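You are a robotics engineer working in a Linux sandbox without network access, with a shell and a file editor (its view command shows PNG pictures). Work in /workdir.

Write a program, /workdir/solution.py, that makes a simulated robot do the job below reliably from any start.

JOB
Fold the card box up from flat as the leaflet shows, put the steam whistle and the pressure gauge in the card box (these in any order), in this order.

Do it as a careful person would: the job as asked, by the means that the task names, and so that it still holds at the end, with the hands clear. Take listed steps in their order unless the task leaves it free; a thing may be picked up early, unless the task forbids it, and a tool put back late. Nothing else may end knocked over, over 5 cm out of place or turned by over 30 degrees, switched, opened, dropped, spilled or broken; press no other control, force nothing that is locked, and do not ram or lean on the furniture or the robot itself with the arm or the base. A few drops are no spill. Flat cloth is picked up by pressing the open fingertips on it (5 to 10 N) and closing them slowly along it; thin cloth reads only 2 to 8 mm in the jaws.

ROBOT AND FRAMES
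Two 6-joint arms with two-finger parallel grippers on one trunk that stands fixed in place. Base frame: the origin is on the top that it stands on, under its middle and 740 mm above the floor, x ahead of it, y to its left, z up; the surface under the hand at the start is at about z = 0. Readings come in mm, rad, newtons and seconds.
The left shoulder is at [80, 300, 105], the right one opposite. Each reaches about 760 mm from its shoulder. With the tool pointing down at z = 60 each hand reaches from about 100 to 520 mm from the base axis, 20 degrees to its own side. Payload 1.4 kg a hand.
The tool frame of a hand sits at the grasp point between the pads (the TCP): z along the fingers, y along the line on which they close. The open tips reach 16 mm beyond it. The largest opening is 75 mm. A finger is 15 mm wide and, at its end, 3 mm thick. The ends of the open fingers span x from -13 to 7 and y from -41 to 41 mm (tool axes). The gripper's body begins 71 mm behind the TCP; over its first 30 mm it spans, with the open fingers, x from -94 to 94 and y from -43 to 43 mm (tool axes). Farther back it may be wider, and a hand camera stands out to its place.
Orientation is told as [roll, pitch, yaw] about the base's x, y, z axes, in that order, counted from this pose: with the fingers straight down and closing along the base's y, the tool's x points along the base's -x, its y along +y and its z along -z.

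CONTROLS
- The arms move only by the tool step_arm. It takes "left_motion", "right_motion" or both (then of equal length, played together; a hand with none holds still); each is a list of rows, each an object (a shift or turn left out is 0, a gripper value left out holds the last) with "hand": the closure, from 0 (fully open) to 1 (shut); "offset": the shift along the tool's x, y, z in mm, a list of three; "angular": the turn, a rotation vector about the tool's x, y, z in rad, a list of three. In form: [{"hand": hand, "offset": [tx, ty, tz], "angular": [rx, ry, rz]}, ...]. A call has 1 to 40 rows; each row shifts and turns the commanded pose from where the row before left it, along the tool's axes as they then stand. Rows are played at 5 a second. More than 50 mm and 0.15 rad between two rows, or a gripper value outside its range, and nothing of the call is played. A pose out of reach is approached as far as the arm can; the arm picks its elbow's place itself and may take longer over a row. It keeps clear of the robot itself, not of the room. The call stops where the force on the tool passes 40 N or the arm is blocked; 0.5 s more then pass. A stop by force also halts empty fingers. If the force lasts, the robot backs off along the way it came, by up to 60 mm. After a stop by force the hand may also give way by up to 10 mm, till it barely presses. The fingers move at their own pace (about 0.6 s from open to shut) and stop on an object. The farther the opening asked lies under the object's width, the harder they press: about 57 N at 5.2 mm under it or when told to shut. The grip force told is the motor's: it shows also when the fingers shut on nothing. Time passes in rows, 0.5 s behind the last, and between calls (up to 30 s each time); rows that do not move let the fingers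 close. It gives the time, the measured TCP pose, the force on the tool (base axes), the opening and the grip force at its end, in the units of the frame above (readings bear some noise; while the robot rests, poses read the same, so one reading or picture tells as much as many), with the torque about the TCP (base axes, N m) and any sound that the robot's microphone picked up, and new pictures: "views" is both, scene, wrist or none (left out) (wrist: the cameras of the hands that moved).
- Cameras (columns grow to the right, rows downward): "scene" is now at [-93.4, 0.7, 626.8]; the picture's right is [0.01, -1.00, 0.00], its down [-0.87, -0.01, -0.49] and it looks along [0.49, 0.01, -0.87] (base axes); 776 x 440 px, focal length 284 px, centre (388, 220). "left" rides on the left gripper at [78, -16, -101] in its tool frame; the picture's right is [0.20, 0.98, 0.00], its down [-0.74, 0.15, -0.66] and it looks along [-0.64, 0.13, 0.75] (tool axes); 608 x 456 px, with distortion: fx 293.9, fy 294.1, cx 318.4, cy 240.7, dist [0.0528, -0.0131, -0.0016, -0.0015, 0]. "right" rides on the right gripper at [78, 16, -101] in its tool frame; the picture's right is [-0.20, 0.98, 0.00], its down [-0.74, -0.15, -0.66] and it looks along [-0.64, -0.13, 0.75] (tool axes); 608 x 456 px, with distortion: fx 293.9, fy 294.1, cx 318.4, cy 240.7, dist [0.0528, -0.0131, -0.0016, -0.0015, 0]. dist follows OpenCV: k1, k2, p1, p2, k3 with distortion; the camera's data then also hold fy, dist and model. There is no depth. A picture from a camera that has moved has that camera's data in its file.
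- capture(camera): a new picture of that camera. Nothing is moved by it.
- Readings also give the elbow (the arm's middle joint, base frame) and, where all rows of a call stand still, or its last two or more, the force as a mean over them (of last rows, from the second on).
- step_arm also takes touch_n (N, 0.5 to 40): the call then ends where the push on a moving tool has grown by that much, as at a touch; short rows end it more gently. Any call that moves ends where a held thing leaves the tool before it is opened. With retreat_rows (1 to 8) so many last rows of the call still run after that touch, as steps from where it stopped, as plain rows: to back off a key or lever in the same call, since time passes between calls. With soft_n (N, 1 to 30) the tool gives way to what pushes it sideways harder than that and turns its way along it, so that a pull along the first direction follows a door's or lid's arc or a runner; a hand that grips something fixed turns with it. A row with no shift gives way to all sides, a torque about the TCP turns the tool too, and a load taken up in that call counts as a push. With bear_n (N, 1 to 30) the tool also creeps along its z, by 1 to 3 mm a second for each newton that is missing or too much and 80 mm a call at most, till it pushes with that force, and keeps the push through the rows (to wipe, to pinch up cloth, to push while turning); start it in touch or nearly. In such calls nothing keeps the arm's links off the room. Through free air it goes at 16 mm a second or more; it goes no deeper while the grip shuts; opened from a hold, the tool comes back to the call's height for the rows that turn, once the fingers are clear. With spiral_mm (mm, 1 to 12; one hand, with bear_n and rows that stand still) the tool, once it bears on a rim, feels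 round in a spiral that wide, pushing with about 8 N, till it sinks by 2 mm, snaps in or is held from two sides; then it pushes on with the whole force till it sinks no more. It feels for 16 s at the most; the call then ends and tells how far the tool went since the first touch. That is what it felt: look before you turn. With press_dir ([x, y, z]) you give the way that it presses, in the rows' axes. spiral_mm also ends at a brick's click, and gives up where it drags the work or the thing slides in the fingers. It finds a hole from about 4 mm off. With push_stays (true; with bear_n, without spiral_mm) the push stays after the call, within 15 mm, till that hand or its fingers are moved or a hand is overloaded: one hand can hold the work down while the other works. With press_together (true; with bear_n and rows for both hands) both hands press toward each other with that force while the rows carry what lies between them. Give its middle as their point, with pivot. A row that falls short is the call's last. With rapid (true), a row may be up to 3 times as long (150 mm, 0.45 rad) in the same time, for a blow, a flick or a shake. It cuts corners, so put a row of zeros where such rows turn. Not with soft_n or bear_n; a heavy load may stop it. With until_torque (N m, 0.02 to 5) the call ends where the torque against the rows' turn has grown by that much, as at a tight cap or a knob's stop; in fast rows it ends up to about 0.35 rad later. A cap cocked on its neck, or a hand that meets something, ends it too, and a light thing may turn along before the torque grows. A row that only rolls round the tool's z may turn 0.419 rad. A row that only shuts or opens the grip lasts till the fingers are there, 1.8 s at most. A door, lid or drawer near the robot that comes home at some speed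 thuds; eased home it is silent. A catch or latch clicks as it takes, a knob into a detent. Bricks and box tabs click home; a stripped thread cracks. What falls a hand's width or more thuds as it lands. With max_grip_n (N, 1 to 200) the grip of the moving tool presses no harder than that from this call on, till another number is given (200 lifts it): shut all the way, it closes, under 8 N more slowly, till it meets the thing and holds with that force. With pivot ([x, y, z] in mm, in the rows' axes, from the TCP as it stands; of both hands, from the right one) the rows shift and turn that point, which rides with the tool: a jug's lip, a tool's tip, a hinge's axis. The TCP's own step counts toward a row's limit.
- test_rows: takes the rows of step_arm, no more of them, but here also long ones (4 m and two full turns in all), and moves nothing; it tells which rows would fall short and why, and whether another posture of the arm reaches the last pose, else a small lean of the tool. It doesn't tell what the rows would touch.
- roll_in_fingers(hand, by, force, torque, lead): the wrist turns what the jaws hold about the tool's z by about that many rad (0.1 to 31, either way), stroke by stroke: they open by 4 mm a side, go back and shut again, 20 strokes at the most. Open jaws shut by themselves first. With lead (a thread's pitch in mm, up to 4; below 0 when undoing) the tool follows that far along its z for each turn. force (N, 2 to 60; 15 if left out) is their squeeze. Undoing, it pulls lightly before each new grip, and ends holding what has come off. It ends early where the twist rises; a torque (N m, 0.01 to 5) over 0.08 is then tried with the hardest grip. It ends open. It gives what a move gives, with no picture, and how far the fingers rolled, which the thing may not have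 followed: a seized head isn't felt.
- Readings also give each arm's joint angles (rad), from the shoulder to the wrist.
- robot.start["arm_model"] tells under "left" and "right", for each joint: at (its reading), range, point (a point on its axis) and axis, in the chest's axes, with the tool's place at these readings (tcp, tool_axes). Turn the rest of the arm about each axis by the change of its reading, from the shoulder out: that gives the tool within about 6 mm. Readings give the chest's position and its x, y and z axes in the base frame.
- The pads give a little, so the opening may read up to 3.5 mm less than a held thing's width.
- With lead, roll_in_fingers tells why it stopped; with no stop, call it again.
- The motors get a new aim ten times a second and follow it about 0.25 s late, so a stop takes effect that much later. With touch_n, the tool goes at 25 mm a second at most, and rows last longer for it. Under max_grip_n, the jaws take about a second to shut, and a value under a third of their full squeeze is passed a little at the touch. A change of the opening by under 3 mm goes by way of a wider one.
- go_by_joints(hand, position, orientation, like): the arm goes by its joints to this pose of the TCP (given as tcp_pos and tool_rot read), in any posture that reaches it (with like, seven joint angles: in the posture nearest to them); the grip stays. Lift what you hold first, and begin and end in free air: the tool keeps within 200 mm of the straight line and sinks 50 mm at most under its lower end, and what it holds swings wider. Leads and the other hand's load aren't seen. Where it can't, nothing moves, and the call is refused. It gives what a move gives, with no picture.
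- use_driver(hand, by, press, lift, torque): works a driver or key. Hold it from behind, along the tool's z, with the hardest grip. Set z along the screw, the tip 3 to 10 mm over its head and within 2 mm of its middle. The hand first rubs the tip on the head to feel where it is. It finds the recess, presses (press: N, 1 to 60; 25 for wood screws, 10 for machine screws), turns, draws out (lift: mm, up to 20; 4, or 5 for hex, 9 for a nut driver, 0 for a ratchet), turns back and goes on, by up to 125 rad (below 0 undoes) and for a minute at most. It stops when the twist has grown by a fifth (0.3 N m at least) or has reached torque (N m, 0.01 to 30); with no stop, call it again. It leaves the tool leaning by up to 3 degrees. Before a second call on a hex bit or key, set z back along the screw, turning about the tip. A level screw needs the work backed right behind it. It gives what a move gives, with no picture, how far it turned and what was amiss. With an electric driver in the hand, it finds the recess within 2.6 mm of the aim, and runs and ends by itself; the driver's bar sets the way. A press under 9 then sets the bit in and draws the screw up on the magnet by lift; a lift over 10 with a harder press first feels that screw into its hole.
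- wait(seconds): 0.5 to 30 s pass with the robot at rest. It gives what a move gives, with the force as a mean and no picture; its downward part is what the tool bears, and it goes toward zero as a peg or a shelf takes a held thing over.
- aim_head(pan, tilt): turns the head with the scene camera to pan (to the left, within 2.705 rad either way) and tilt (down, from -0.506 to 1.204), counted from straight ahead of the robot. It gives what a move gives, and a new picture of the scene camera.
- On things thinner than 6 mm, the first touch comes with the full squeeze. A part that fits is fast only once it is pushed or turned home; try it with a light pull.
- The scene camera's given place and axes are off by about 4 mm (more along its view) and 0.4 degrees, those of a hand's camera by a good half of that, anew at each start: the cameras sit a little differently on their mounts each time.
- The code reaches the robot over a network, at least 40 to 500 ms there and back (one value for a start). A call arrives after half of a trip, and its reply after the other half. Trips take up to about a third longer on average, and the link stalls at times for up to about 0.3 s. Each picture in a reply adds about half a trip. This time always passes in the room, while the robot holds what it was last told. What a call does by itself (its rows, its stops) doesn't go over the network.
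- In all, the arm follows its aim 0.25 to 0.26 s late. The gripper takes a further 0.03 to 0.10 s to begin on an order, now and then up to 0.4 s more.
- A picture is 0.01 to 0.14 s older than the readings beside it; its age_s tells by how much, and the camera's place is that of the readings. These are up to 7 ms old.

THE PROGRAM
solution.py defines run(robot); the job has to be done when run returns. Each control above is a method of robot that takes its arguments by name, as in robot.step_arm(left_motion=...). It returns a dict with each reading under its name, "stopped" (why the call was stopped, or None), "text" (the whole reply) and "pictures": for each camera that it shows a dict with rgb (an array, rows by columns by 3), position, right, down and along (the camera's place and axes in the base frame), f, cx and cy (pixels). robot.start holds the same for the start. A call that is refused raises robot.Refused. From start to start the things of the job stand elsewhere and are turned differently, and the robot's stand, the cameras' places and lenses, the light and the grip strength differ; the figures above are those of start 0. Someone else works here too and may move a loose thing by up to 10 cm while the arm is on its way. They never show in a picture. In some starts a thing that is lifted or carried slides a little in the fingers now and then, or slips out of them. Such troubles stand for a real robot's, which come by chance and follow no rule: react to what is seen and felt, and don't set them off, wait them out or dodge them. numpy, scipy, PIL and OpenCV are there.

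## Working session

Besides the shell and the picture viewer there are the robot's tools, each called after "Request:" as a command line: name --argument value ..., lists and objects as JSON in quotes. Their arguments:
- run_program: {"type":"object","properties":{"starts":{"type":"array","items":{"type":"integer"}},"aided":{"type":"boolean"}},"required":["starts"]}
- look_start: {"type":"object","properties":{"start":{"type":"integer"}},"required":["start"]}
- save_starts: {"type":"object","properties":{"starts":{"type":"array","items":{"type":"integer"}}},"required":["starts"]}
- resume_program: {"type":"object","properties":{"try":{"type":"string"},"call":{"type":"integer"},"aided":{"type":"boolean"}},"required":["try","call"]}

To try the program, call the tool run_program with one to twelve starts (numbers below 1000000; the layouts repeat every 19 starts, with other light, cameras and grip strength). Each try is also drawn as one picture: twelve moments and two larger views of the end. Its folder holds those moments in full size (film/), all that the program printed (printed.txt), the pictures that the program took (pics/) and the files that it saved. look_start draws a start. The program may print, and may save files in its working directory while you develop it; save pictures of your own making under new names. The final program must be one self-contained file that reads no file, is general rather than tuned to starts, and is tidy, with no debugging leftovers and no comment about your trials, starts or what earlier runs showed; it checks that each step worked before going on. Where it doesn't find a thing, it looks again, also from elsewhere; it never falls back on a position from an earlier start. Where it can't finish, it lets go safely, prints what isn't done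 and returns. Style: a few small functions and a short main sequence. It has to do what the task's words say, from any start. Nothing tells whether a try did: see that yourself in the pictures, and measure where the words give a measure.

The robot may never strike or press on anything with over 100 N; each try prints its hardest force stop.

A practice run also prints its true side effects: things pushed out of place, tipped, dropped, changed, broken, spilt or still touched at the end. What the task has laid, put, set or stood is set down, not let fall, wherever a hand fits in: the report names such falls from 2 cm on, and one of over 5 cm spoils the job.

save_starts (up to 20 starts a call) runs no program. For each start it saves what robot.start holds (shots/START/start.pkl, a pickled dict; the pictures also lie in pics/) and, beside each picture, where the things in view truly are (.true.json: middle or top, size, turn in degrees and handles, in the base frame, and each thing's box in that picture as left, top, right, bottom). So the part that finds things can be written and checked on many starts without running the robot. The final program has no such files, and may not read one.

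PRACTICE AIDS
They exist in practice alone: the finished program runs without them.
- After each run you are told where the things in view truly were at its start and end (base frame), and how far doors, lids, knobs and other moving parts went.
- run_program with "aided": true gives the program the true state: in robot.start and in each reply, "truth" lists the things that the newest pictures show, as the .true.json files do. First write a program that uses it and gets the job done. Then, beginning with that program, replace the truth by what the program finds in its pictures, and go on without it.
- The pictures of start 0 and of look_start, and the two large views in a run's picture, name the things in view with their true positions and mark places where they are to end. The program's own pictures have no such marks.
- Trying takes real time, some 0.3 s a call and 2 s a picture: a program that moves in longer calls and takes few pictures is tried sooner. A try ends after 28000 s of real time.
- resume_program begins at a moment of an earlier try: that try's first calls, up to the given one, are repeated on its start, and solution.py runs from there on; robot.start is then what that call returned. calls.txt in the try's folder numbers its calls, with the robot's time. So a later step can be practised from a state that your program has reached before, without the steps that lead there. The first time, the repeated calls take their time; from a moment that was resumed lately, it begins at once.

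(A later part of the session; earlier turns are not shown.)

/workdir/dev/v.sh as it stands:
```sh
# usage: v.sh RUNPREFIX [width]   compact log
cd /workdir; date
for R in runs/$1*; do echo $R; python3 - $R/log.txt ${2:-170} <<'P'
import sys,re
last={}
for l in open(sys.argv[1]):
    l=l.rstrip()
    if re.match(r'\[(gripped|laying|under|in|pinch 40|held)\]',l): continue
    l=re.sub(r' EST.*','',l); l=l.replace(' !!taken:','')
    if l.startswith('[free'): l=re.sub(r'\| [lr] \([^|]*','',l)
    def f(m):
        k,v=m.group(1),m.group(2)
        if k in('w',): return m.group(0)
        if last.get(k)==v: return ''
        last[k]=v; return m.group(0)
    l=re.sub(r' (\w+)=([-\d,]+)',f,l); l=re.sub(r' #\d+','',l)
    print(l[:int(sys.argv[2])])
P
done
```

```bash
cd /workdir; sh dev/v.sh 035 | grep -v -e '^.rolled' -e '^.ear' -e '^.up' -e '^.pinch'
```

```text
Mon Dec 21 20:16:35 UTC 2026
runs/035_start0
[free slid] 14s |  box=261,-3,2,-86,0
[free] 35s |  box=263,-3,2,-86,0
[free] 52s | F=3 box=264,-2,2,-86,0
[free] 70s | F=15 box=262,-2,2,-86,0
[free] 86s | F=26 box=253,0,2,-86,0
[free] 108s | F=34 box=247,2,2,-85,0
[free] 132s | F=72 box=246,2,2,-84,0
[free] 150s | N=11 box=247,2,2,-85,0
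[free] 166s | N=27 box=250,2,2,-84,0
[free] 191s | N=70 box=249,1,2,-84,0
MARK walls 148
[free ear] 218s | N=67 enr=84
[free ear] 235s | efr=81
[free ear] 265s | enl=79
[free ear] 283s | efl=81
MARK ears 189
[free] 309s | F=73 efr=81 ir=9 box=256,12,2,-87,0
[pressed] 325s | l (-8,110,30) e(-7,14,-7) F(1,-1,24) w=31 | N=90 F=88 enl=56 efl=58 ol=5 box=256,10,10,-87,5
  look failed (-1,) 24 251
  look failed (-1, None) 53 513
[free] 337s | N=81 enl=57 ol=18 or=-7 tr=-3 ir=6 box=256,15,30,-86,18
[(-14, 80)] 342s | r (-9,-95,57) e(-1,0,-0) F(2,-1,0) w=56 | N=69 F=71 enl=64 efl=66 ol=41 ir=8 box=255,32,62,-86,41
[(-38, 62)] 344s | r (-10,-77,39) e(-2,-1,-5) F(-1,-0,-1) w=53 |
[(-40, 43)] 346s | r (-5,-81,24) e(3,-7,-9) F(0,-1,-0) w=46 | ir=10
[(-36, 28)] 347s | r (4,-84,28) e(12,-8,3) F(-1,-6,3) w=39 | efr=80 or=17 tr=8 ir=19 box=254,32,62,-87,41 !!the right wrist leant :
[(-27, 20)] 349s | r (5,-91,31) e(13,-10,11) F(-2,-9,4) w=29 | ol=40 or=30 tr=5 ir=16 box=255,32,61,-86,40 !!the right wrist leant :
[(-17, 16)] 350s | r (6,-99,27) e(14,-13,11) F(-2,-10,2) w=19 | N=70 enl=62 ol=37 or=37 box=256,30,58,-86,37 !!the right wrist leant :
[(-9, 14)] 351s | r (6,-102,24) e(14,-13,10) F(2,-7,1) w=0 | N=71 ol=36 or=39 box=256,29,56,-86,36 !!the right wrist leant :
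[down] 353s | r (7,-109,10) e(15,-19,-4) F(-1,-8,2) w=0 | N=73 enl=59 ol=30 or=47 tr=4 box=255,28,48,-85,30 !!the right wrist leant :
[open] 356s | r (4,-105,16) e(12,-15,2) F(-0,-5,1) w=26 | N=72 enl=60 ol=33 or=44 box=253,30,52,-86,33 !!the right wrist leant :
[free] 358s | N=69 F=72 enl=63 efr=79 ol=40 or=43 ir=12 box=251,35,61,-86,40 !!the left forearm leant:
[free done] 366s | F=71 enl=62 efl=63 efr=73 ol=20 or=20 ir=11 box=241,14,2,-90,0
[free] 383s | F=73 efl=81 ol=8 il=10 box=250,3,2,-87,0
[free] 404s | ol=31 il=13
EXC Trouble('a pose was out of reach') [('run', 1033), ('main', 1070), ('roll_end', 960), ('go', 583), ('move', 577), ('play', 611)] raise_end(c, side); roll_end(c, side)
runs/035_start10
[free slid] 19s |  box=262,-14,2,83,0
[free] 42s | box=262,-14,2,83,0
[free] 58s | F=21 box=259,-14,2,83,0
[free] 75s | F=32 box=259,-15,2,83,0
[free] 95s | F=71 box=259,-15,2,83,0
[free] 115s | N=6 box=254,-16,2,83,0
[free] 133s |
[free] 157s | N=68 box=249,-18,2,81,0
[free slid] 177s | F=70 box=262,-4,2,87,0
MARK walls 142
[free ear] 204s | enr=78
[free ear] 222s | efr=80
[free ear] 251s | enl=84
[free ear] 268s | F=65 efl=82
MARK ears 183
[free] 295s | F=64 efr=80 ir=6 box=262,-5,2,86,0
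[free] 313s | F=68 efr=79 ir=13 box=268,0,2,84,0
[pressed] 326s | l (-7,108,30) e(-7,14,-6) F(2,-0,23) w=26 | N=92 F=71 enl=58 efl=64 ol=2 box=265,-3,5,83,2
  look failed (-1,) 92 252
  look failed (-1, None) 53 451
[free] 338s | N=82 enl=60 ol=19 or=-7 tr=-3 ir=10 box=265,2,32,83,19
[(-14, 80)] 343s | r (-4,-95,62) e(4,0,5) F(1,-4,3) w=56 | enl=59 enr=85 ol=18 tr=12 ir=40 box=268,7,30,86,18
[(-38, 62)] 345s | r (-5,-76,45) e(3,-1,1) F(0,-4,3) w=55 | N=84 F=70 enl=58 enr=116 efr=100 ol=13 or=11 tr=14 ir=71 box=268,5,23,86,13
[(-40, 43)] 347s | r (-7,-85,26) e(1,-11,-7) F(-1,-4,3) w=46 | N=85 enl=57 enr=112 efr=104 ol=12 or=23 tr=12 ir=84 box=268,4,20,86,12
[(-36, 28)] 350s | r (-9,-93,16) e(-1,-17,-9) F(-1,-4,-0) w=39 | N=90 F=69 enl=56 enr=108 efr=111 ol=4 or=54 tr=6 ir=64 box=267,3,8,85,4
EXC Trouble('a pose was out of reach') [('run', 1033), ('main', 1070), ('roll_end', 962), ('go', 583), ('move', 577), ('play', 611)] raise_end(c, side); roll_end(c, side)
runs/035_start9
[free slid] 15s |  box=259,-2,2,-89,0
[free] 39s | box=257,-2,2,-89,0
[free] 54s | F=22 box=250,-3,2,-89,0
[free] 77s | F=32 box=246,-2,2,-89,0
[free] 102s | F=70 box=244,-3,2,-88,0
[free] 123s | N=9 box=242,-5,2,-88,0
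[free] 141s | N=23
[free] 164s | N=72 box=247,-8,2,-90,0
MARK walls 124
[free ear] 193s | N=66 enr=79
[free ear] 210s | efr=81
[free ear] 240s | enl=80
[free ear] 258s | efl=80
MARK ears 165
[free] 283s | F=63 ir=6 box=248,-9,2,-91,0
[free] 300s | F=70 efr=82 ir=12 box=255,-1,2,-92,0
[pressed] 316s | l (-14,109,4) e(-14,13,-33) F(2,-0,4) w=31 | N=74 F=71 enl=49 efl=62 efr=81 box=254,-3,2,-91,0
  look failed (-1,) 102 234
  look failed (-1, None) 171 432
[free] 328s | enl=52 ol=4 box=253,-3,7,-91,3
[(-14, 80)] 334s | r (-6,-100,54) e(2,-4,-3) F(2,-4,0) w=56 | N=65 enl=55 ol=11 ir=16 box=254,0,19,-91,11
[(-38, 62)] 335s | r (-7,-87,35) e(1,-12,-8) F(-1,-4,0) w=54 | enl=62 efr=82 ol=8 or=11 tr=7 ir=23 box=254,14,13,-91,7
[(-40, 43)] 338s | r (-10,-87,22) e(-2,-13,-11) F(-1,-3,0) w=46 | N=62 F=69 enr=87 efr=92 or=31 tr=8 ir=24 box=254,16,7,-91,3
[(-36, 28)] 340s | r (-12,-92,15) e(-4,-15,-9) F(0,-4,0) w=39 | enr=80 efr=97 or=41 tr=9 ir=27 box=253,16,4,-92,1
[(-27, 20)] 341s | r (-13,-92,15) e(-5,-12,-5) F(-0,-3,0) w=30 | enr=76 efr=94 ol=6 or=49 ir=26 box=253,16,2,-92,0
[stopped in row 2 (right hand): the held ] 342s | r (-13,-91,19) e(-5,-5,3) F(1,0,0) w=22 | enr=74 efr=90 or=57 tr=6 ir=20 box=253,17,2,-92,0 !!right hand out of reac:row
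EXC Trouble('a pose was out of reach') [('run', 1033), ('main', 1070), ('roll_end', 962), ('go', 583), ('move', 577), ('play', 605), ('play', 611)] raise_end(c, side); ro
```

```bash
cd /workdir; ls; wc -l src/*.py dev/*.py; cat dev/mk.sh dev/v.sh; cat src/a_geom.py src/b_arm.py
```

```text
__pycache__
dev
pics
runs
shots
solution.py
src
start0
   80 src/a_geom.py
  116 src/b_arm.py
  102 src/c_card.py
  190 src/d_world.py
  171 src/e_move.py
  313 src/f_fold.py
   64 dev/base.py
   87 dev/dbg.py
   29 dev/dry.py
   17 dev/e1.py
   45 dev/e10.py
   24 dev/e11.py
    4 dev/e12.py
    5 dev/e13.py
    5 dev/e14.py
    6 dev/e15.py
    9 dev/e16.py
    3 dev/e17.py
   17 dev/e18.py
   73 dev/e19.py
   18 dev/e2.py
   11 dev/e20.py
   11 dev/e3.py
   18 dev/e4.py
   26 dev/e5.py
   21 dev/e6.py
   17 dev/e7.py
   34 dev/e8.py
   41 dev/e9.py
   56 dev/fit0.py
   26 dev/kin.py
   17 dev/lib.py
   10 dev/mont.py
   30 dev/viz.py
 1696 total
# usage: mk.sh eN [run call]
cd /workdir; cat src/[a-y]_*.py dev/dbg.py dev/$1.py > solution.py
if [ -n "$2" ]; then python3 -c "
import base64,zlib,glob
print('SAVED =', base64.b64encode(zlib.compress(open(glob.glob('runs/$2*/mark_$3.pkl')[0],'rb').read())))" >> solution.py; fi
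python3 -m py_compile solution.py
# usage: v.sh RUNPREFIX [width]   compact log
cd /workdir; date
for R in runs/$1*; do echo $R; python3 - $R/log.txt ${2:-170} <<'P'
import sys,re
last={}
for l in open(sys.argv[1]):
    l=l.rstrip()
    if re.match(r'\[(gripped|laying|under|in|pinch 40|held)\]',l): continue
    l=re.sub(r' EST.*','',l); l=l.replace(' !!taken:','')
    if l.startswith('[free'): l=re.sub(r'\| [lr] \([^|]*','',l)
    def f(m):
        k,v=m.group(1),m.group(2)
        if k in('w',): return m.group(0)
        if last.get(k)==v: return ''
        last[k]=v; return m.group(0)
    l=re.sub(r' (\w+)=([-\d,]+)',f,l); l=re.sub(r' #\d+','',l)
    print(l[:int(sys.argv[2])])
P
done
import re

import cv2
import numpy as np
from scipy.spatial.transform import Rotation

# Lengths are in mm and forces in N. Angles are in rad, except fold angles and
# hand attitudes, which are in degrees.
LEFT, RIGHT = 1, -1
NAME = {LEFT: "left", RIGHT: "right"}
UP = np.array([0.0, 0.0, 1.0])
TOOL_DOWN = np.diag([-1.0, 1.0, -1.0])


class Trouble(Exception):
    """A step that could not be brought to its end."""


def vec(*values):
    return np.array(values, float)


def turn(vector):
    return cv2.Rodrigues(np.asarray(vector, float))[0]


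def turn_vector(matrix):
    return Rotation.from_matrix(matrix).as_rotvec()


def attitude(yaw, pitch=0.0, roll=0.0):
    """Tool axes: yaw is where the fingers' sloping side points, pitch leans the tips that way."""
    return Rotation.from_euler("xyz", [roll, -pitch, yaw], degrees=True).as_matrix() @ TOOL_DOWN


def heading_of(tool):
    return np.degrees(np.arctan2(-tool[1, 0], -tool[0, 0]))


def wrap(angle, period=2 * np.pi):
    return (angle + period / 2) % period - period / 2


class Camera:
    """A picture and the place that it was taken from."""

    def __init__(self, picture, position=None, axes=None):
        self.picture = picture
        self.rgb = picture["rgb"]
        self.position = np.array(picture["position"], float) if position is None else position
        self.axes = np.array([picture[k] for k in ("right", "down", "along")], float) if axes is None else axes
        self.focal = vec(picture["f"], picture.get("fy", picture["f"]))
        self.centre = vec(picture["cx"], picture["cy"])
        self.dist = np.array(picture.get("dist", [0] * 5), float)

    def project(self, points):
        local = (np.asarray(points, float) - self.position) @ self.axes.T
        depth = np.maximum(local[..., 2], 1.0)
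        x, y = local[..., 0] / depth, local[..., 1] / depth
        k1, k2, p1, p2 = self.dist[:4]
        r2 = np.minimum(x * x + y * y, 2.5)
        gain = 1 + k1 * r2 + k2 * r2 * r2
        bent = np.stack([x * gain + 2 * p1 * x * y + p2 * (r2 + 2 * x * x),
                         y * gain + 2 * p2 * x * y + p1 * (r2 + 2 * y * y)], -1)
        return np.where(local[..., 2:] > 5, np.clip(bent, -9, 9) * self.focal + self.centre, -1e4)

    def rays(self, pixels):
        ideal = (np.asarray(pixels, float).reshape(-1, 1, 2) - self.centre) / self.focal
        ideal = cv2.undistortPoints(ideal, np.eye(3), self.dist).reshape(-1, 2)
        return np.c_[ideal, np.ones(len(ideal))] @ self.axes

    def on_plane(self, pixels, height):
        rays = self.rays(pixels)
        return self.position + rays * ((height - self.position[2]) / np.minimum(rays[:, 2:], -1e-3))

    def inside(self, pixels, margin=4):
        size = np.array(self.rgb.shape[1::-1])
        return ((pixels > margin) & (pixels < size - 1 - margin)).all(-1)


# ---------------------------------------------------------------- arms

JOINTS = [0, 1, 3, 4, 5, 6]
STIFFNESS = vec(80, 80, 80, 10, 10, 10) * 1000      # N mm per rad
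FRICTION_LAG = np.radians([0.25, 0.58, 0.54, 0.33, 0.48, 0.43])
OPENING = 75.0
TIP = vec(0, 0, 16)                                 # middle of the fingertips' end, tool axes


class Arm:
    """Kinematics of one arm, with what it reads and what it was last told."""

    def __init__(self, start, side):
        self.side, self.name = side, NAME[side]
        model = start["arm_model"][self.name]
        chest, origin = np.array(start["chest axes"]).T, np.array(start["chest position"])
        self.home = np.array(model["at"])[JOINTS]
        self.range = np.array(model["range"])[JOINTS]
        self.points = np.array(model["point"])[JOINTS] @ chest.T + origin
        axes = np.array(model["axis"])[JOINTS] @ chest.T
        self.axes = axes / np.linalg.norm(axes, axis=1, keepdims=True)
        self.tcp = chest @ model["tcp"] + origin
        self.tool = Rotation.from_matrix(chest @ np.array(model["tool_axes"]).T).as_matrix()
        self.joints, self.aim, self.meant = self.home.copy(), self.home.copy(), self.home.copy()
        self.lag, self.trim = np.zeros(6), np.zeros(6)
        self.width, self.gap, self.force = OPENING, OPENING, np.zeros(3)
        self.load = np.zeros((2, 3))
        self.mount, self.adrift = None, False

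    def chain(self, joints):
        """TCP, tool axes, and a point and the axis of every joint."""
        rotation, shift, points, axes = np.eye(3), np.zeros(3), [], []
        for point, axis, angle in zip(self.points, self.axes, joints - self.home):
            points.append(rotation @ point + shift)
            axes.append(rotation @ axis)
            step = turn(axis * angle)
            shift = shift + rotation @ (point - step @ point)
            rotation = rotation @ step
        return rotation @ self.tcp + shift, rotation @ self.tool, np.array(points), np.array(axes)

    def tip(self, joints):
        tcp, tool = self.chain(joints)[:2]
        return tcp + tool @ TIP, tool

    def solve(self, tip, tool, joints, limits):
        """Joint angles for a pose of the fingertips, and the miss. At a joint's limit the tool's attitude yields."""
        for _ in range(30):
            tcp, now, points, axes = self.chain(joints)
            here = tcp + now @ TIP
            error = np.r_[tip - here, turn_vector(tool @ now.T)]
            jacobian, free = np.r_[np.cross(axes, here - points).T, axes.T], np.ones(6, bool)
            for weight in (vec(1, 1, 1, 100, 100, 100), vec(1, 1, 1, 30, 30, 30)):
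                scaled = jacobian * free * weight[:, None]
                step = np.linalg.solve(scaled.T @ scaled + 9 * np.eye(6), scaled.T @ (error * weight))
                free &= np.where(step > 0, joints < limits[:, 1], joints > limits[:, 0])
                if free.all():
                    break
            if np.abs(step).max() < 2e-4:
                break
            joints = np.clip(joints + step * min(1, 0.4 / np.abs(step).max()), *limits.T)
        return joints, np.linalg.norm(error * vec(1, 1, 1, 30, 30, 30))

    def give(self, joints, force, torque=(0, 0, 0)):
        """How far the soft joints must be led for the fingertips to push with a force."""
        tcp, tool, points, axes = self.chain(joints)
        return (np.cross(axes, tcp + tool @ TIP - points) @ force + axes @ torque) / STIFFNESS

    def read(self, reply):
        self.joints = np.array(reply[self.name + "_joint angles"])[JOINTS]
        self.width = reply[self.name + "_width"]
        self.force = np.array(reply[self.name + "_force"])

    def lead(self, joints, force, torque):
        """The aim that brings the joints, against their friction and softness, to these angles under this load."""
        step = joints - self.meant
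        self.lag = np.clip(self.lag + 3 * step, -FRICTION_LAG, FRICTION_LAG)
        self.trim = self.trim * np.exp(-np.abs(step).max() / 0.3)
        self.meant, self.load = joints, np.array([force, torque])
        return np.clip(joints + self.lag + self.trim + self.give(joints, force, torque), *(self.range + (0.02, -0.02)).T)

    def let_be(self):
        """After a call that was cut short, take the aim from the readings."""
        self.meant, self.aim, self.adrift = self.joints.copy(), self.joints.copy(), True
        self.lag, self.trim, self.load = np.zeros(6), np.zeros(6), np.zeros((2, 3))

    def rows_needed(self, aim):
        (p0, r0), (p1, r1) = self.chain(self.aim)[:2], self.chain(aim)[:2]
        return 1 + int(max(np.linalg.norm(p1 - p0) / 45, np.linalg.norm(turn_vector(r0.T @ r1)) / 0.14))

    def row_to(self, aim, gap):
        (p0, r0), (p1, r1) = self.chain(self.aim)[:2], self.chain(aim)[:2]
        self.aim, self.gap = aim, gap
        return {"offset": (r0.T @ (p1 - p0)).tolist(), "angular": turn_vector(r0.T @ r1).tolist(),
                "hand": float(np.clip(1 - gap / OPENING, 0, 1))}


def finger_rims(width):
    """Points along the long edges of both fingers, in tool axes."""
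    sections = np.array([(-72, -94, 27), (-42, -52, 17), (-20, -32, 8), (14, -4, 3)])
    return np.array([(x, side * (width / 2 + y), z) for z in np.arange(14, -72, -2) for side in (1, -1)
                     for x in (7, np.interp(z, *sections.T[:2])) for y in (0, np.interp(z, *sections.T[::2]))])


def hand_hulls(width):
    """Convex pieces of a hand in tool axes, the two fingers' first."""
    hulls = []
    for sections in ([(14, -4, 3), (-20, -32, 8)], [(-20, -32, 8), (-42, -52, 17), (-72, -94, 27)]):
        for side in (1, -1):
            hulls.append([(x, side * (width / 2 + y), z) for z, back, thick in sections
                          for x in (7, back) for y in (0, thick)])
    hulls.append([(x, y, z) for x in (8, -96) for y in (-50, 50) for z in (-70, -106)])
    hulls.append([(x, y, z) for x in (-12, -78) for y in (-32, 32) for z in (-106, -225)])
    hulls.append([(x, y, z) for x in (0, 108) for y in (-30, 30) for z in (-96, -132)])
    return [np.array(hull, float) for hull in hulls]
```

```bash
cd /workdir; cat src/c_card.py src/d_world.py
```

```text
# ---------------------------------------------------------------- the blank
# The box's own frame: origin under the floor's middle, x across, y along, z up.

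THICK = 3.0
HALF_WIDTH, HALF_LENGTH = 61.5, 93.2
WALL_EDGE, EAR_CREASE, TOP_CREASE, INNER_CREASE, INNER_EDGE = 109.5, 90.0, 141.3, 148.0, 194.3
NEAR, FAR = -1, 1
WALLS = [("wall", s) for s in (NEAR, FAR)]
EARS = [("ear", s, t) for t in (LEFT, RIGHT) for s in (NEAR, FAR)]
ENDS = [(part, t) for t in (LEFT, RIGHT) for part in ("outer", "top", "inner")]
HINGES = WALLS + EARS + ENDS
PANELS = ["floor"] + HINGES


def describe(panel):
    """A panel's parent, a point and the axis of its crease, its outline and its cut edges, all laid flat."""
    if panel == "floor":
        outline = [(s * HALF_WIDTH, t * HALF_LENGTH) for s, t in ((1, 1), (-1, 1), (-1, -1), (1, -1))]
        slot = [(19.5, 84.5), (19.5, 89.1), (45.2, 89.1), (45.2, 84.5), (19.5, 84.5)]
        cuts = [(vec(*slot[::s * t][i]) * (s, t), vec(*slot[::s * t][i + 1]) * (s, t))
                for s in (1, -1) for t in (1, -1) for i in range(4)]
        return None, None, None, np.array(outline), cuts
    kind, s, t = panel[0], panel[1], panel[-1]
    if kind == "wall":
        parent, mirror, cut = "floor", (s, 1), [1]
        outline = [(HALF_WIDTH, -EAR_CREASE), (WALL_EDGE, -EAR_CREASE), (WALL_EDGE, EAR_CREASE), (HALF_WIDTH, EAR_CREASE)]
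    elif kind == "ear":
        parent, mirror, cut = ("wall", s), (s, t), [1, 2, 3, 5]
        outline = [(64.9, EAR_CREASE), (107.5, EAR_CREASE), (105.4, 122.4), (91.6, 147.5), (68, 147.5), (64.9, 143.5)]
    else:
        parent, mirror, cut, y0, y1, x0, x1 = {
            "outer": ("floor", (1, t), [1, 3], HALF_LENGTH, TOP_CREASE, 63, 63),
            "top": (("outer", t), (1, t), [], TOP_CREASE, INNER_CREASE, 59.1, 58.7),
            "inner": (("top", t), (1, t), [1, 2, 3], INNER_CREASE, INNER_EDGE, 58.7, 55.9)}[kind]
        outline = [(-x0, y0), (x0, y0), (x1, y1), (-x1, y1)]
    cuts = [(outline[i], outline[(i + 1) % len(outline)]) for i in cut]
    if kind == "inner":
        tab = INNER_EDGE + 3.1
        cuts[1:2] = [((a, y), (b, y)) for a, b, y in ((55.9, 46, INNER_EDGE), (41, 24, tab), (18, -18, INNER_EDGE),
                                                     (-24, -41, tab), (-46, -55.9, INNER_EDGE))]
    cuts = [(vec(*a) * mirror, vec(*b) * mirror)[::mirror[0] * mirror[1]] for a, b in cuts]
    outline = (np.array(outline, float) * mirror)[::mirror[0] * mirror[1]]
    if kind == "wall":
        return parent, vec(s * HALF_WIDTH, 0, THICK / 2), vec(0, -s, 0), outline, cuts
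    return parent, vec(0, np.abs(outline[:, 1]).min() * t, THICK / 2), vec(t, 0, 0), outline, cuts


SHAPE = {panel: describe(panel) for panel in PANELS}


def edge_samples(spacing=4.0):
    """Points along all cut edges: their panel's number, place, and the edge's direction."""
    samples = []
    for number, panel in enumerate(PANELS):
        for a, b in SHAPE[panel][4]:
            length = np.linalg.norm(b - a)
            count = max(1, int(length / spacing))
            samples += [(number, *(a + (b - a) * (i + 0.5) / count), *((b - a) / length)) for i in range(count)]
    samples = np.array(samples)
    return samples[:, 0].astype(int), samples[:, 1:3], samples[:, 3:5]


EDGE_PANEL, EDGE_POINT, EDGE_ALONG = edge_samples()


def carried_by(panel):
    return [] if panel == "floor" else [panel] + carried_by(SHAPE[panel][0])


CARRIES = np.array([[hinge in carried_by(panel) for hinge in HINGES] for panel in PANELS])


def panel_frames(folds, rotation=np.eye(3), origin=np.zeros(3)):
    """For every panel the turn and shift that take it from the flat blank to its place."""
    frames = {"floor": (rotation, origin)}
    for panel in HINGES:
        parent, point, axis = SHAPE[panel][:3]
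        bend, (rotation, origin) = turn(axis * np.radians(folds.get(panel, 0))), frames[parent]
        frames[panel] = rotation @ bend, origin + rotation @ (point - bend @ point)
    return frames


def within(outline, points, margin=0.0):
    along = np.roll(outline, -1, 0) - outline
    along /= np.linalg.norm(along, axis=1, keepdims=True)
    offset = points[..., None, :2] - outline
    return (along[:, 0] * offset[..., 1] - along[:, 1] * offset[..., 0] > -margin).all(-1)


def hidden(frames, eye, points, owners):
    """Which points lie behind another panel, seen from the eye."""
    covered = np.zeros(len(points), bool)
    for number, panel in enumerate(PANELS):
        rotation, origin = frames[panel]
        start = (eye - origin) @ rotation - UP * THICK / 2
        end = (points - origin) @ rotation - UP * THICK / 2
        crosses = (end[:, 2] * np.sign(start[2]) < -1) & (owners != number)
        share = start[2] / np.where(crosses, start[2] - end[:, 2], 1)
        covered |= crosses & within(SHAPE[panel][3], start + (end - start) * share[:, None], 2)
    return covered


# ---------------------------------------------------------------- seeing the box

BOX, FOLDS, HEAD = slice(0, 3), slice(3, 15), slice(27, 33)
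SLACK = {LEFT: slice(15, 21), RIGHT: slice(21, 27)}


def card_coloured(rgb):
    red, green, blue = np.moveaxis(np.asarray(rgb, np.float32), -1, 0)
    return (red - green > 0.06 * red) & (green > blue) & (red > 45)


def find_edges(image, pixels, normals, reach):
    """For every pixel, how far along its normal the card's face ends, and whether it does."""
    steps = np.arange(-reach.max() - 3, reach.max() + 3.01, 0.5)
    line = pixels[:, None] + steps[:, None] * normals[:, None]
    side = normals[:, None, ::-1] * (1, -1)
    colours = sum(cv2.remap(image, (line + k * side).astype(np.float32), None, cv2.INTER_LINEAR,
                            borderMode=cv2.BORDER_REPLICATE) for k in (-1, 0, 1)) / 3
    red, steps = colours[..., 0], steps[6:-6]
    drop = (red[:, 4:-8] - red[:, 8:-4]) / (red[:, 4:-8] + 20) * card_coloured(colours[:, :-12])
    score = (np.minimum(drop, 0.5) * np.exp(-0.5 * (steps / reach[:, None]) ** 2) + 0.2 * drop)
    best, rows = np.argmax(score * (np.abs(steps) <= reach[:, None]), 1), np.arange(len(pixels))
    slope = np.pad(red[:, 5:-7] - red[:, 7:-5], ((0, 0), (1, 1)), constant_values=-1e3)
    for _ in range(3):
        best = best + np.argmax([slope[rows, best + k] for k in range(3)], 0) - 1
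    before, peak, after = (slope[rows, best + k] for k in range(3))
    shift = np.clip(0.25 * (before - after) / np.minimum(before - 2 * peak + after, -1e-6), -0.25, 0.25)
    return steps[best] + shift, drop[rows, best] > 0.13


class World:
    """A Kalman estimate of the box's place, its folds, and what the arms and the head misread."""

    def __init__(self, arms):
        self.arms = arms
        self.state = np.zeros(33)
        self.cover = np.diag(np.r_[30, 30, 0.2, [0.01] * 12, [np.radians(3)] * 12, [3] * 3, [0.006] * 3] ** 2)

    def doubt(self, part, spread):
        index = np.arange(len(self.state))[part]
        self.cover[index, index] += np.square(spread)

    def fold(self, hinge):
        return self.state[FOLDS][HINGES.index(hinge)]

    def expect(self, hinge, angle, spread):
        index = FOLDS.start + HINGES.index(hinge)
        self.state[index] = angle
        self.cover[index, :] = self.cover[:, index] = 0
        self.cover[index, index] = spread ** 2

    def frame(self, state=None):
        x, y, yaw = (self.state if state is None else state)[BOX]
        return turn(UP * yaw), vec(x, y, 0)

    def panels(self, state=None):
        state = self.state if state is None else state
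        return panel_frames(dict(zip(HINGES, state[FOLDS])), *self.frame(state))

    def true_joints(self, arm, state=None):
        return arm.joints + (self.state if state is None else state)[SLACK[arm.side]]

    def camera(self, picture, arm, state=None):
        state = self.state if state is None else state
        if arm is None:
            given, error = Camera(picture), state[HEAD]
            return Camera(picture, given.position + error[:3] @ given.axes, given.axes @ turn(error[3:] @ given.axes).T)
        tcp, tool = arm.chain(self.true_joints(arm, state))[:2]
        return Camera(picture, tcp + tool @ arm.mount[0], arm.mount[1] @ tool.T)

    def robot_mask(self, camera, viewer):
        mask = np.zeros(camera.rgb.shape[:2], np.uint8)
        for arm in self.arms.values():
            tcp, tool, points, _ = arm.chain(self.true_joints(arm))
            hulls = [hull @ tool.T + tcp for hull in hand_hulls(arm.width)]
            if arm is viewer:
                hulls = hulls[:4]
            else:
                cube = 30 * np.r_[np.eye(3), -np.eye(3)] * 1.4
                hulls += [np.r_[a + cube, b + cube] for a, b in zip(points[:4], points[1:5])]
            layer = np.zeros_like(mask)
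            for hull in hulls:
                pixels = camera.project(hull)
                if (pixels > -9999).all():
                    cv2.fillConvexPoly(layer, cv2.convexHull(pixels.astype(np.int32)), 1)
            mask |= cv2.dilate(layer, np.ones((9, 9), np.uint8))
        return mask

    def edges_in_view(self, camera, arm, state):
        """The cut edges that a camera should see: pixels, normals, and how they shift with the state."""
        frames = self.panels(state)
        rotation = np.array([frames[p][0] for p in PANELS])[EDGE_PANEL]
        origin = np.array([frames[p][1] for p in PANELS])[EDGE_PANEL]
        place = np.einsum("nij,nj->ni", rotation[..., :2], EDGE_POINT) + origin
        sight = camera.position - place
        facing = (sight * rotation[..., 2]).sum(1) / np.linalg.norm(sight, axis=1)
        place += rotation[..., 2] * THICK * (facing > 0)[:, None]
        pixels = camera.project(place)
        keep = np.flatnonzero(camera.inside(pixels) & (np.abs(facing) > 0.1))
        keep = keep[~hidden(frames, camera.position, place[keep], EDGE_PANEL[keep])]
        place, pixels, rotation = place[keep], pixels[keep], rotation[keep]
        shift = np.stack([camera.project(place + 0.1 * axis) - pixels for axis in np.eye(3)], -1) / 0.1
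        along = np.einsum("nai,nij,nj->na", shift, rotation[..., :2], EDGE_ALONG[keep])
        out = np.einsum("nai,nij,nj->na", shift, rotation[..., :2], EDGE_ALONG[keep, ::-1] * (1, -1))
        normals = along[:, ::-1] * (1, -1) / np.maximum(np.linalg.norm(along, axis=1, keepdims=True), 1e-9)
        normals *= np.sign((normals * out).sum(1))[:, None]
        gain = np.einsum("na,nai->ni", normals, shift)

        def about(points, axes):
            return np.einsum("ni,nki->nk", gain, np.cross(axes, place[:, None] - points))

        jacobian = np.zeros((len(keep), len(state)))
        jacobian[:, BOX] = np.c_[gain[:, :2], about(frames["floor"][1][None], UP[None])]
        creases = np.array([(frames[h][0] @ SHAPE[h][1] + frames[h][1], frames[h][0] @ SHAPE[h][2]) for h in HINGES])
        jacobian[:, FOLDS] = np.radians(about(creases[:, 0], creases[:, 1])) * CARRIES[EDGE_PANEL[keep]]
        if arm is None:
            jacobian[:, HEAD] = -np.c_[gain @ camera.axes.T, about(camera.position[None], camera.axes)]
        else:
            jacobian[:, SLACK[arm.side]] = -about(*arm.chain(self.true_joints(arm, state))[2:])
        return pixels, normals, jacobian, EDGE_PANEL[keep]

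    def fit(self, views, state=None):
        """Fit the state to the card's edges in (picture, arm) views; give it, its covariance and the matches."""
        images = [cv2.GaussianBlur(picture["rgb"].astype(np.float32), (0, 0), 0.7) for picture, _ in views]
        masks = [self.robot_mask(self.camera(picture, arm), arm) for picture, arm in views]
        state = (self.state if state is None else state).copy()
        prior = np.linalg.inv(self.cover)
        for limit in (40, 28, 18, 12, 8, 5, 3, 2.5, 2.5):
            found = []
            for (picture, arm), image, mask in zip(views, images, masks):
                camera = self.camera(picture, arm, state)
                pixels, normals, jacobian, owners = self.edges_in_view(camera, arm, state)
                if not len(pixels):
                    continue
                reach = np.clip(2.5 * np.sqrt(((jacobian @ self.cover) * jacobian).sum(1)), 2.5, limit)
                offset, good = find_edges(image, pixels, normals, reach)
                at = np.clip(pixels + normals * offset[:, None], 0, np.array(mask.shape[::-1]) - 1)
                good &= camera.inside(at) & (mask[at[:, 1].astype(int), at[:, 0].astype(int)] == 0)
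                free = mask[pixels[:, 1].astype(int), pixels[:, 0].astype(int)] == 0
                found.append((offset, jacobian, good, reach / 4, owners, free))
            if not found:
                return self.state, self.cover, np.zeros(len(PANELS)), np.zeros(len(PANELS))
            offset, jacobian, good, scale, owners, free = (np.concatenate(part) for part in zip(*found))
            step = np.zeros(len(state))
            for _ in range(6):
                weight = good / (scale ** 2 + (offset - jacobian @ step) ** 2) / 3
                information = prior + (jacobian.T * weight) @ jacobian
                step = np.linalg.solve(information, jacobian.T @ (weight * offset) + prior @ (self.state - state))
            state += step
        matched = good & (np.abs(offset - jacobian @ step) < 1.3)
        return (state, np.linalg.inv(information), np.bincount(owners[matched & free], minlength=len(PANELS)),
                np.bincount(owners[free], minlength=len(PANELS)))


def finger_apex(camera, guess):
    """The pixel of a fingertip's end near a guess, or None."""
    x, y = np.round(guess).astype(int)
    patch = cv2.resize(camera.rgb[y - 20:y + 30, x - 22:x + 23].astype(np.float32), None, fx=4, fy=4,
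                       interpolation=cv2.INTER_CUBIC).max(-1)
    patch = cv2.GaussianBlur(patch, (0, 0), 2)
    finger, ground = np.percentile(patch[-60:], 25), np.percentile(patch[:40], 30)
    if ground - finger < 12:
        return None
    _, labels = cv2.connectedComponents((patch < finger + 0.5 * (ground - finger)).astype(np.uint8))
    rows, columns = np.nonzero(labels == np.bincount(labels[-1], minlength=2)[1:].argmax() + 1)
    if not len(rows) or rows.min() < 8:
        return None
    end = rows < rows.min() + 8
    return vec(x - 22, y - 20) + (vec(columns[end].mean(), rows.min()) + 0.5) / 4 - 0.5


def measure_mount(arm, picture):
    """Where the hand's camera sits on the tool, put right by the open fingertips that it sees."""
    tcp, tool = arm.chain(arm.joints)[:2]
    given = Camera(picture)
    camera = Camera(picture, (given.position - tcp) @ tool, given.axes @ tool)
    arm.mount = camera.position, camera.axes
    ends = np.array([(7, side * (arm.width / 2 + 1.3), 14) for side in (-1, 1)])
    seen = [finger_apex(camera, pixel) for pixel in camera.project(ends)]
    if any(pixel is None for pixel in seen):
        return False
    jacobian = np.stack([(camera.project(ends - axis) - camera.project(ends)).ravel() for axis in np.eye(3)], 1)
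    error = (np.array(seen) - camera.project(ends)).ravel()
    shift = np.linalg.solve(jacobian.T @ jacobian + 0.1 * np.eye(3), jacobian.T @ error)
    if np.abs(error - jacobian @ shift).max() > 2 or np.linalg.norm(shift) > 9:
        return False
    arm.mount = camera.position + shift, camera.axes
    return True
```

```bash
cd /workdir; cat src/e_move.py
```

```text
# ---------------------------------------------------------------- moving

class Pose:
    """Where the fingertips go, how the hand is turned, its opening, and the force that it applies."""

    def __init__(self, tip, tool, gap=0.0, force=(0, 0, 0), torque=(0, 0, 0)):
        self.tip, self.tool, self.gap, self.force, self.torque = vec(*tip), tool, gap, vec(*force), vec(*torque)

    def moved(self, shift=(0, 0, 0), **changes):
        return Pose(**{**vars(self), "tip": self.tip + shift, **changes})

    def within(self, rotation, origin):
        return Pose(origin + rotation @ self.tip, rotation @ self.tool, self.gap,
                    rotation @ self.force, rotation @ self.torque)

    def toward(self, other, share):
        def between(name):
            return getattr(self, name) * (1 - share) + getattr(other, name) * share

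        return Pose(between("tip"), self.tool @ turn(share * turn_vector(self.tool.T @ other.tool)),
                    other.gap, between("force"), between("torque"))


class Cell:
    """The robot, moved in true poses: what the arms misread, their friction and their softness are allowed for."""

    def __init__(self, robot):
        self.robot = robot
        self.arms = {side: Arm(robot.start, side) for side in NAME}
        self.world = World(self.arms)
        self.reply = robot.start
        for arm in self.arms.values():
            arm.read(robot.start)
            measure_mount(arm, robot.start["pictures"][arm.name])

    def take(self, reply):
        self.reply = reply
        for arm in self.arms.values():
            before = arm.joints
            arm.read(reply)
            moved = np.abs(arm.joints - before)
            self.world.doubt(SLACK[arm.side], np.minimum(moved, np.radians(0.2)) + 0.025 * moved)

    def slack(self, side):
        return self.world.state[SLACK[side]]

    def meant(self, side):
        arm = self.arms[side]
        return Pose(*arm.tip(arm.meant + self.slack(side)), arm.gap, *arm.load)

    def actual(self, side):
        arm = self.arms[side]
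        return Pose(*arm.tip(arm.joints + self.slack(side)), arm.width, *arm.load)

    def at_box(self, pose):
        return pose.within(*self.world.frame())

    def to_box(self, pose):
        rotation, origin = self.world.frame()
        return pose.within(rotation.T, -rotation.T @ origin)

    def reach(self, side, poses, joints=None):
        """The joint readings along poses, and the worst miss."""
        arm, slack = self.arms[side], self.slack(side)
        limits = arm.range + slack[:, None] + (0.04, -0.04)
        path, worst = [arm.meant if joints is None else joints], 0.0
        for pose in poses:
            joints, miss = arm.solve(pose.tip, pose.tool, path[-1] + slack, limits)
            path.append(joints - slack)
            worst = max(worst, miss)
        return path[1:], worst

    def move(self, paths, step=25.0, rest=1, loosely=False, **options):
        """Lead one or both hands through their poses (base frame), by about step mm a row."""
        paths = {side: [self.meant(side)] + (path if isinstance(path, list) else [path]) for side, path in paths.items()}
        poses = {side: [] for side in paths}
        for leg in range(1, max(len(path) for path in paths.values()) + rest):
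            legs = {side: (path[min(leg - 1, len(path) - 1)], path[min(leg, len(path) - 1)]) for side, path in paths.items()}
            count = max(max(np.linalg.norm(b.tip - a.tip) / step, np.linalg.norm(b.force - a.force) / 4,
                            np.linalg.norm(turn_vector(a.tool.T @ b.tool)) / min(0.12, step / 100), 1)
                        for a, b in legs.values())
            count = int(np.ceil(count - 1e-6))
            for side, (a, b) in legs.items():
                poses[side] += [a.toward(b, (i + 1) / count) for i in range(count)]
        reached = {side: self.reach(side, poses[side]) for side in paths}
        for side, (_, miss) in reached.items():
            if miss > 6 and not loosely:
                raise Trouble(f"a pose is out of the {NAME[side]} arm's reach")
        self.play({side: [(self.arms[side].lead(joints, pose.force, pose.torque), pose.gap)
                                 for joints, pose in zip(reached[side][0], poses[side])] for side in paths},
                  loosely, **options)

    def go(self, side, poses, **options):
        """Lead one hand through poses given in the box's frame."""
        self.move({side: [self.at_box(pose) for pose in (poses if isinstance(poses, list) else [poses])]}, **options)

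    def play(self, aims, loosely, restarts=8, **options):
        """Send (joint aim, opening) lists as rows. Card that springs in the fingers ends a call, and the rest is sent anew."""
        rows, steps = {side: [] for side in aims}, []
        for step, both in enumerate(zip(*aims.values())):
            count = max(self.arms[side].rows_needed(aim) for side, (aim, _) in zip(aims, both))
            steps += [step] * count
            for side, (aim, gap) in zip(aims, both):
                arm = self.arms[side]
                rows[side] += [arm.row_to(part, gap) for part in np.linspace(arm.aim, aim, count + 1)[1:]]
        for first in range(0, len(steps), 40):
            motions = {NAME[side] + "_motion": some[first:first + 40] for side, some in rows.items()}
            self.take(self.robot.step_arm(**motions, views="none", **options))
            why = self.reply["stopped"] or ("a pose was out of reach" if any("out of reach" in key for key in self.reply) else "")
            sprung = re.search(r"row (\d+).*held thing", why)
            if sprung and restarts:
                note(self, why[:40], *aims)
                aims = {side: aims.get(side, [(arm.aim, arm.gap)] * (steps[-1] + 1))[steps[first + int(sprung[1]) - 1]:]
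                        for side, arm in self.arms.items()}
                for arm in self.arms.values():
                    arm.aim, arm.adrift = arm.joints.copy(), True
                return self.play(aims, loosely, restarts - 1, **options)
            if why:
                for arm in self.arms.values():
                    arm.let_be()
                if loosely:
                    return
                raise Trouble(why)

    def anchor(self, side):
        """In free air, make the robot's commanded pose the arm's aim again."""
        arm = self.arms[side]
        tcp, tool = arm.chain(arm.aim)[:2]
        self.take(self.robot.go_by_joints(
            hand=arm.name, position=tcp.tolist(), like=np.insert(arm.aim, 2, 0).tolist(),
            orientation=Rotation.from_matrix(tool @ TOOL_DOWN).as_euler("xyz").tolist()))
        arm.adrift = False

    def withdraw(self, side, height=80.0):
        """Let go and draw the hand up and out of the work."""
        arm, here = self.arms[side], self.actual(side)
        if here.tip[2] < height - 15:
            opened = arm.width > 1
            upright = Pose(here.tip + UP, attitude(heading_of(here.tool), 10) if opened else here.tool, arm.width + 3 * opened)
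            loose = upright.moved(gap=min(OPENING, arm.width + 20 * opened))
            self.move({side: [upright, loose, loose.moved((height - here.tip[2]) * UP)]}, step=15, loosely=True, max_grip_n=200)
        if arm.adrift:
            self.anchor(side)

    def settle(self, side, tolerance=0.8, tries=3):
        """Work off what friction has left of a move through free air."""
        arm = self.arms[side]
        for _ in range(tries):
            if np.linalg.norm(arm.tip(arm.meant)[0] - arm.tip(arm.joints)[0]) < tolerance:
                break
            error = (arm.meant - arm.joints) * (np.abs(arm.meant - arm.joints) > 0.0012)
            onward = error * arm.lag > 0
            lag = np.where(error == 0, arm.lag, np.sign(error) * FRICTION_LAG)
            arm.trim = arm.trim + error * np.where(onward & (lag == arm.lag), 1, 0.5)
            arm.lag = lag
            self.move({side: self.meant(side)}, rest=1)

    def picture(self, side=None):
        name = NAME.get(side, "scene")
        return self.robot.capture(camera=name)["pictures"][name], self.arms.get(side)

    def look(self, *sides):
        """Bring the estimate up to date from the named hands' cameras (None: the head's)."""
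        views = [self.picture(side) for side in sides]
        state, cover, matched, expected = self.world.fit(views)
        if matched.sum() >= 25 and matched.sum() > 0.5 * expected.sum():
            self.world.state, self.world.cover = state, cover
            return True
        return False
```

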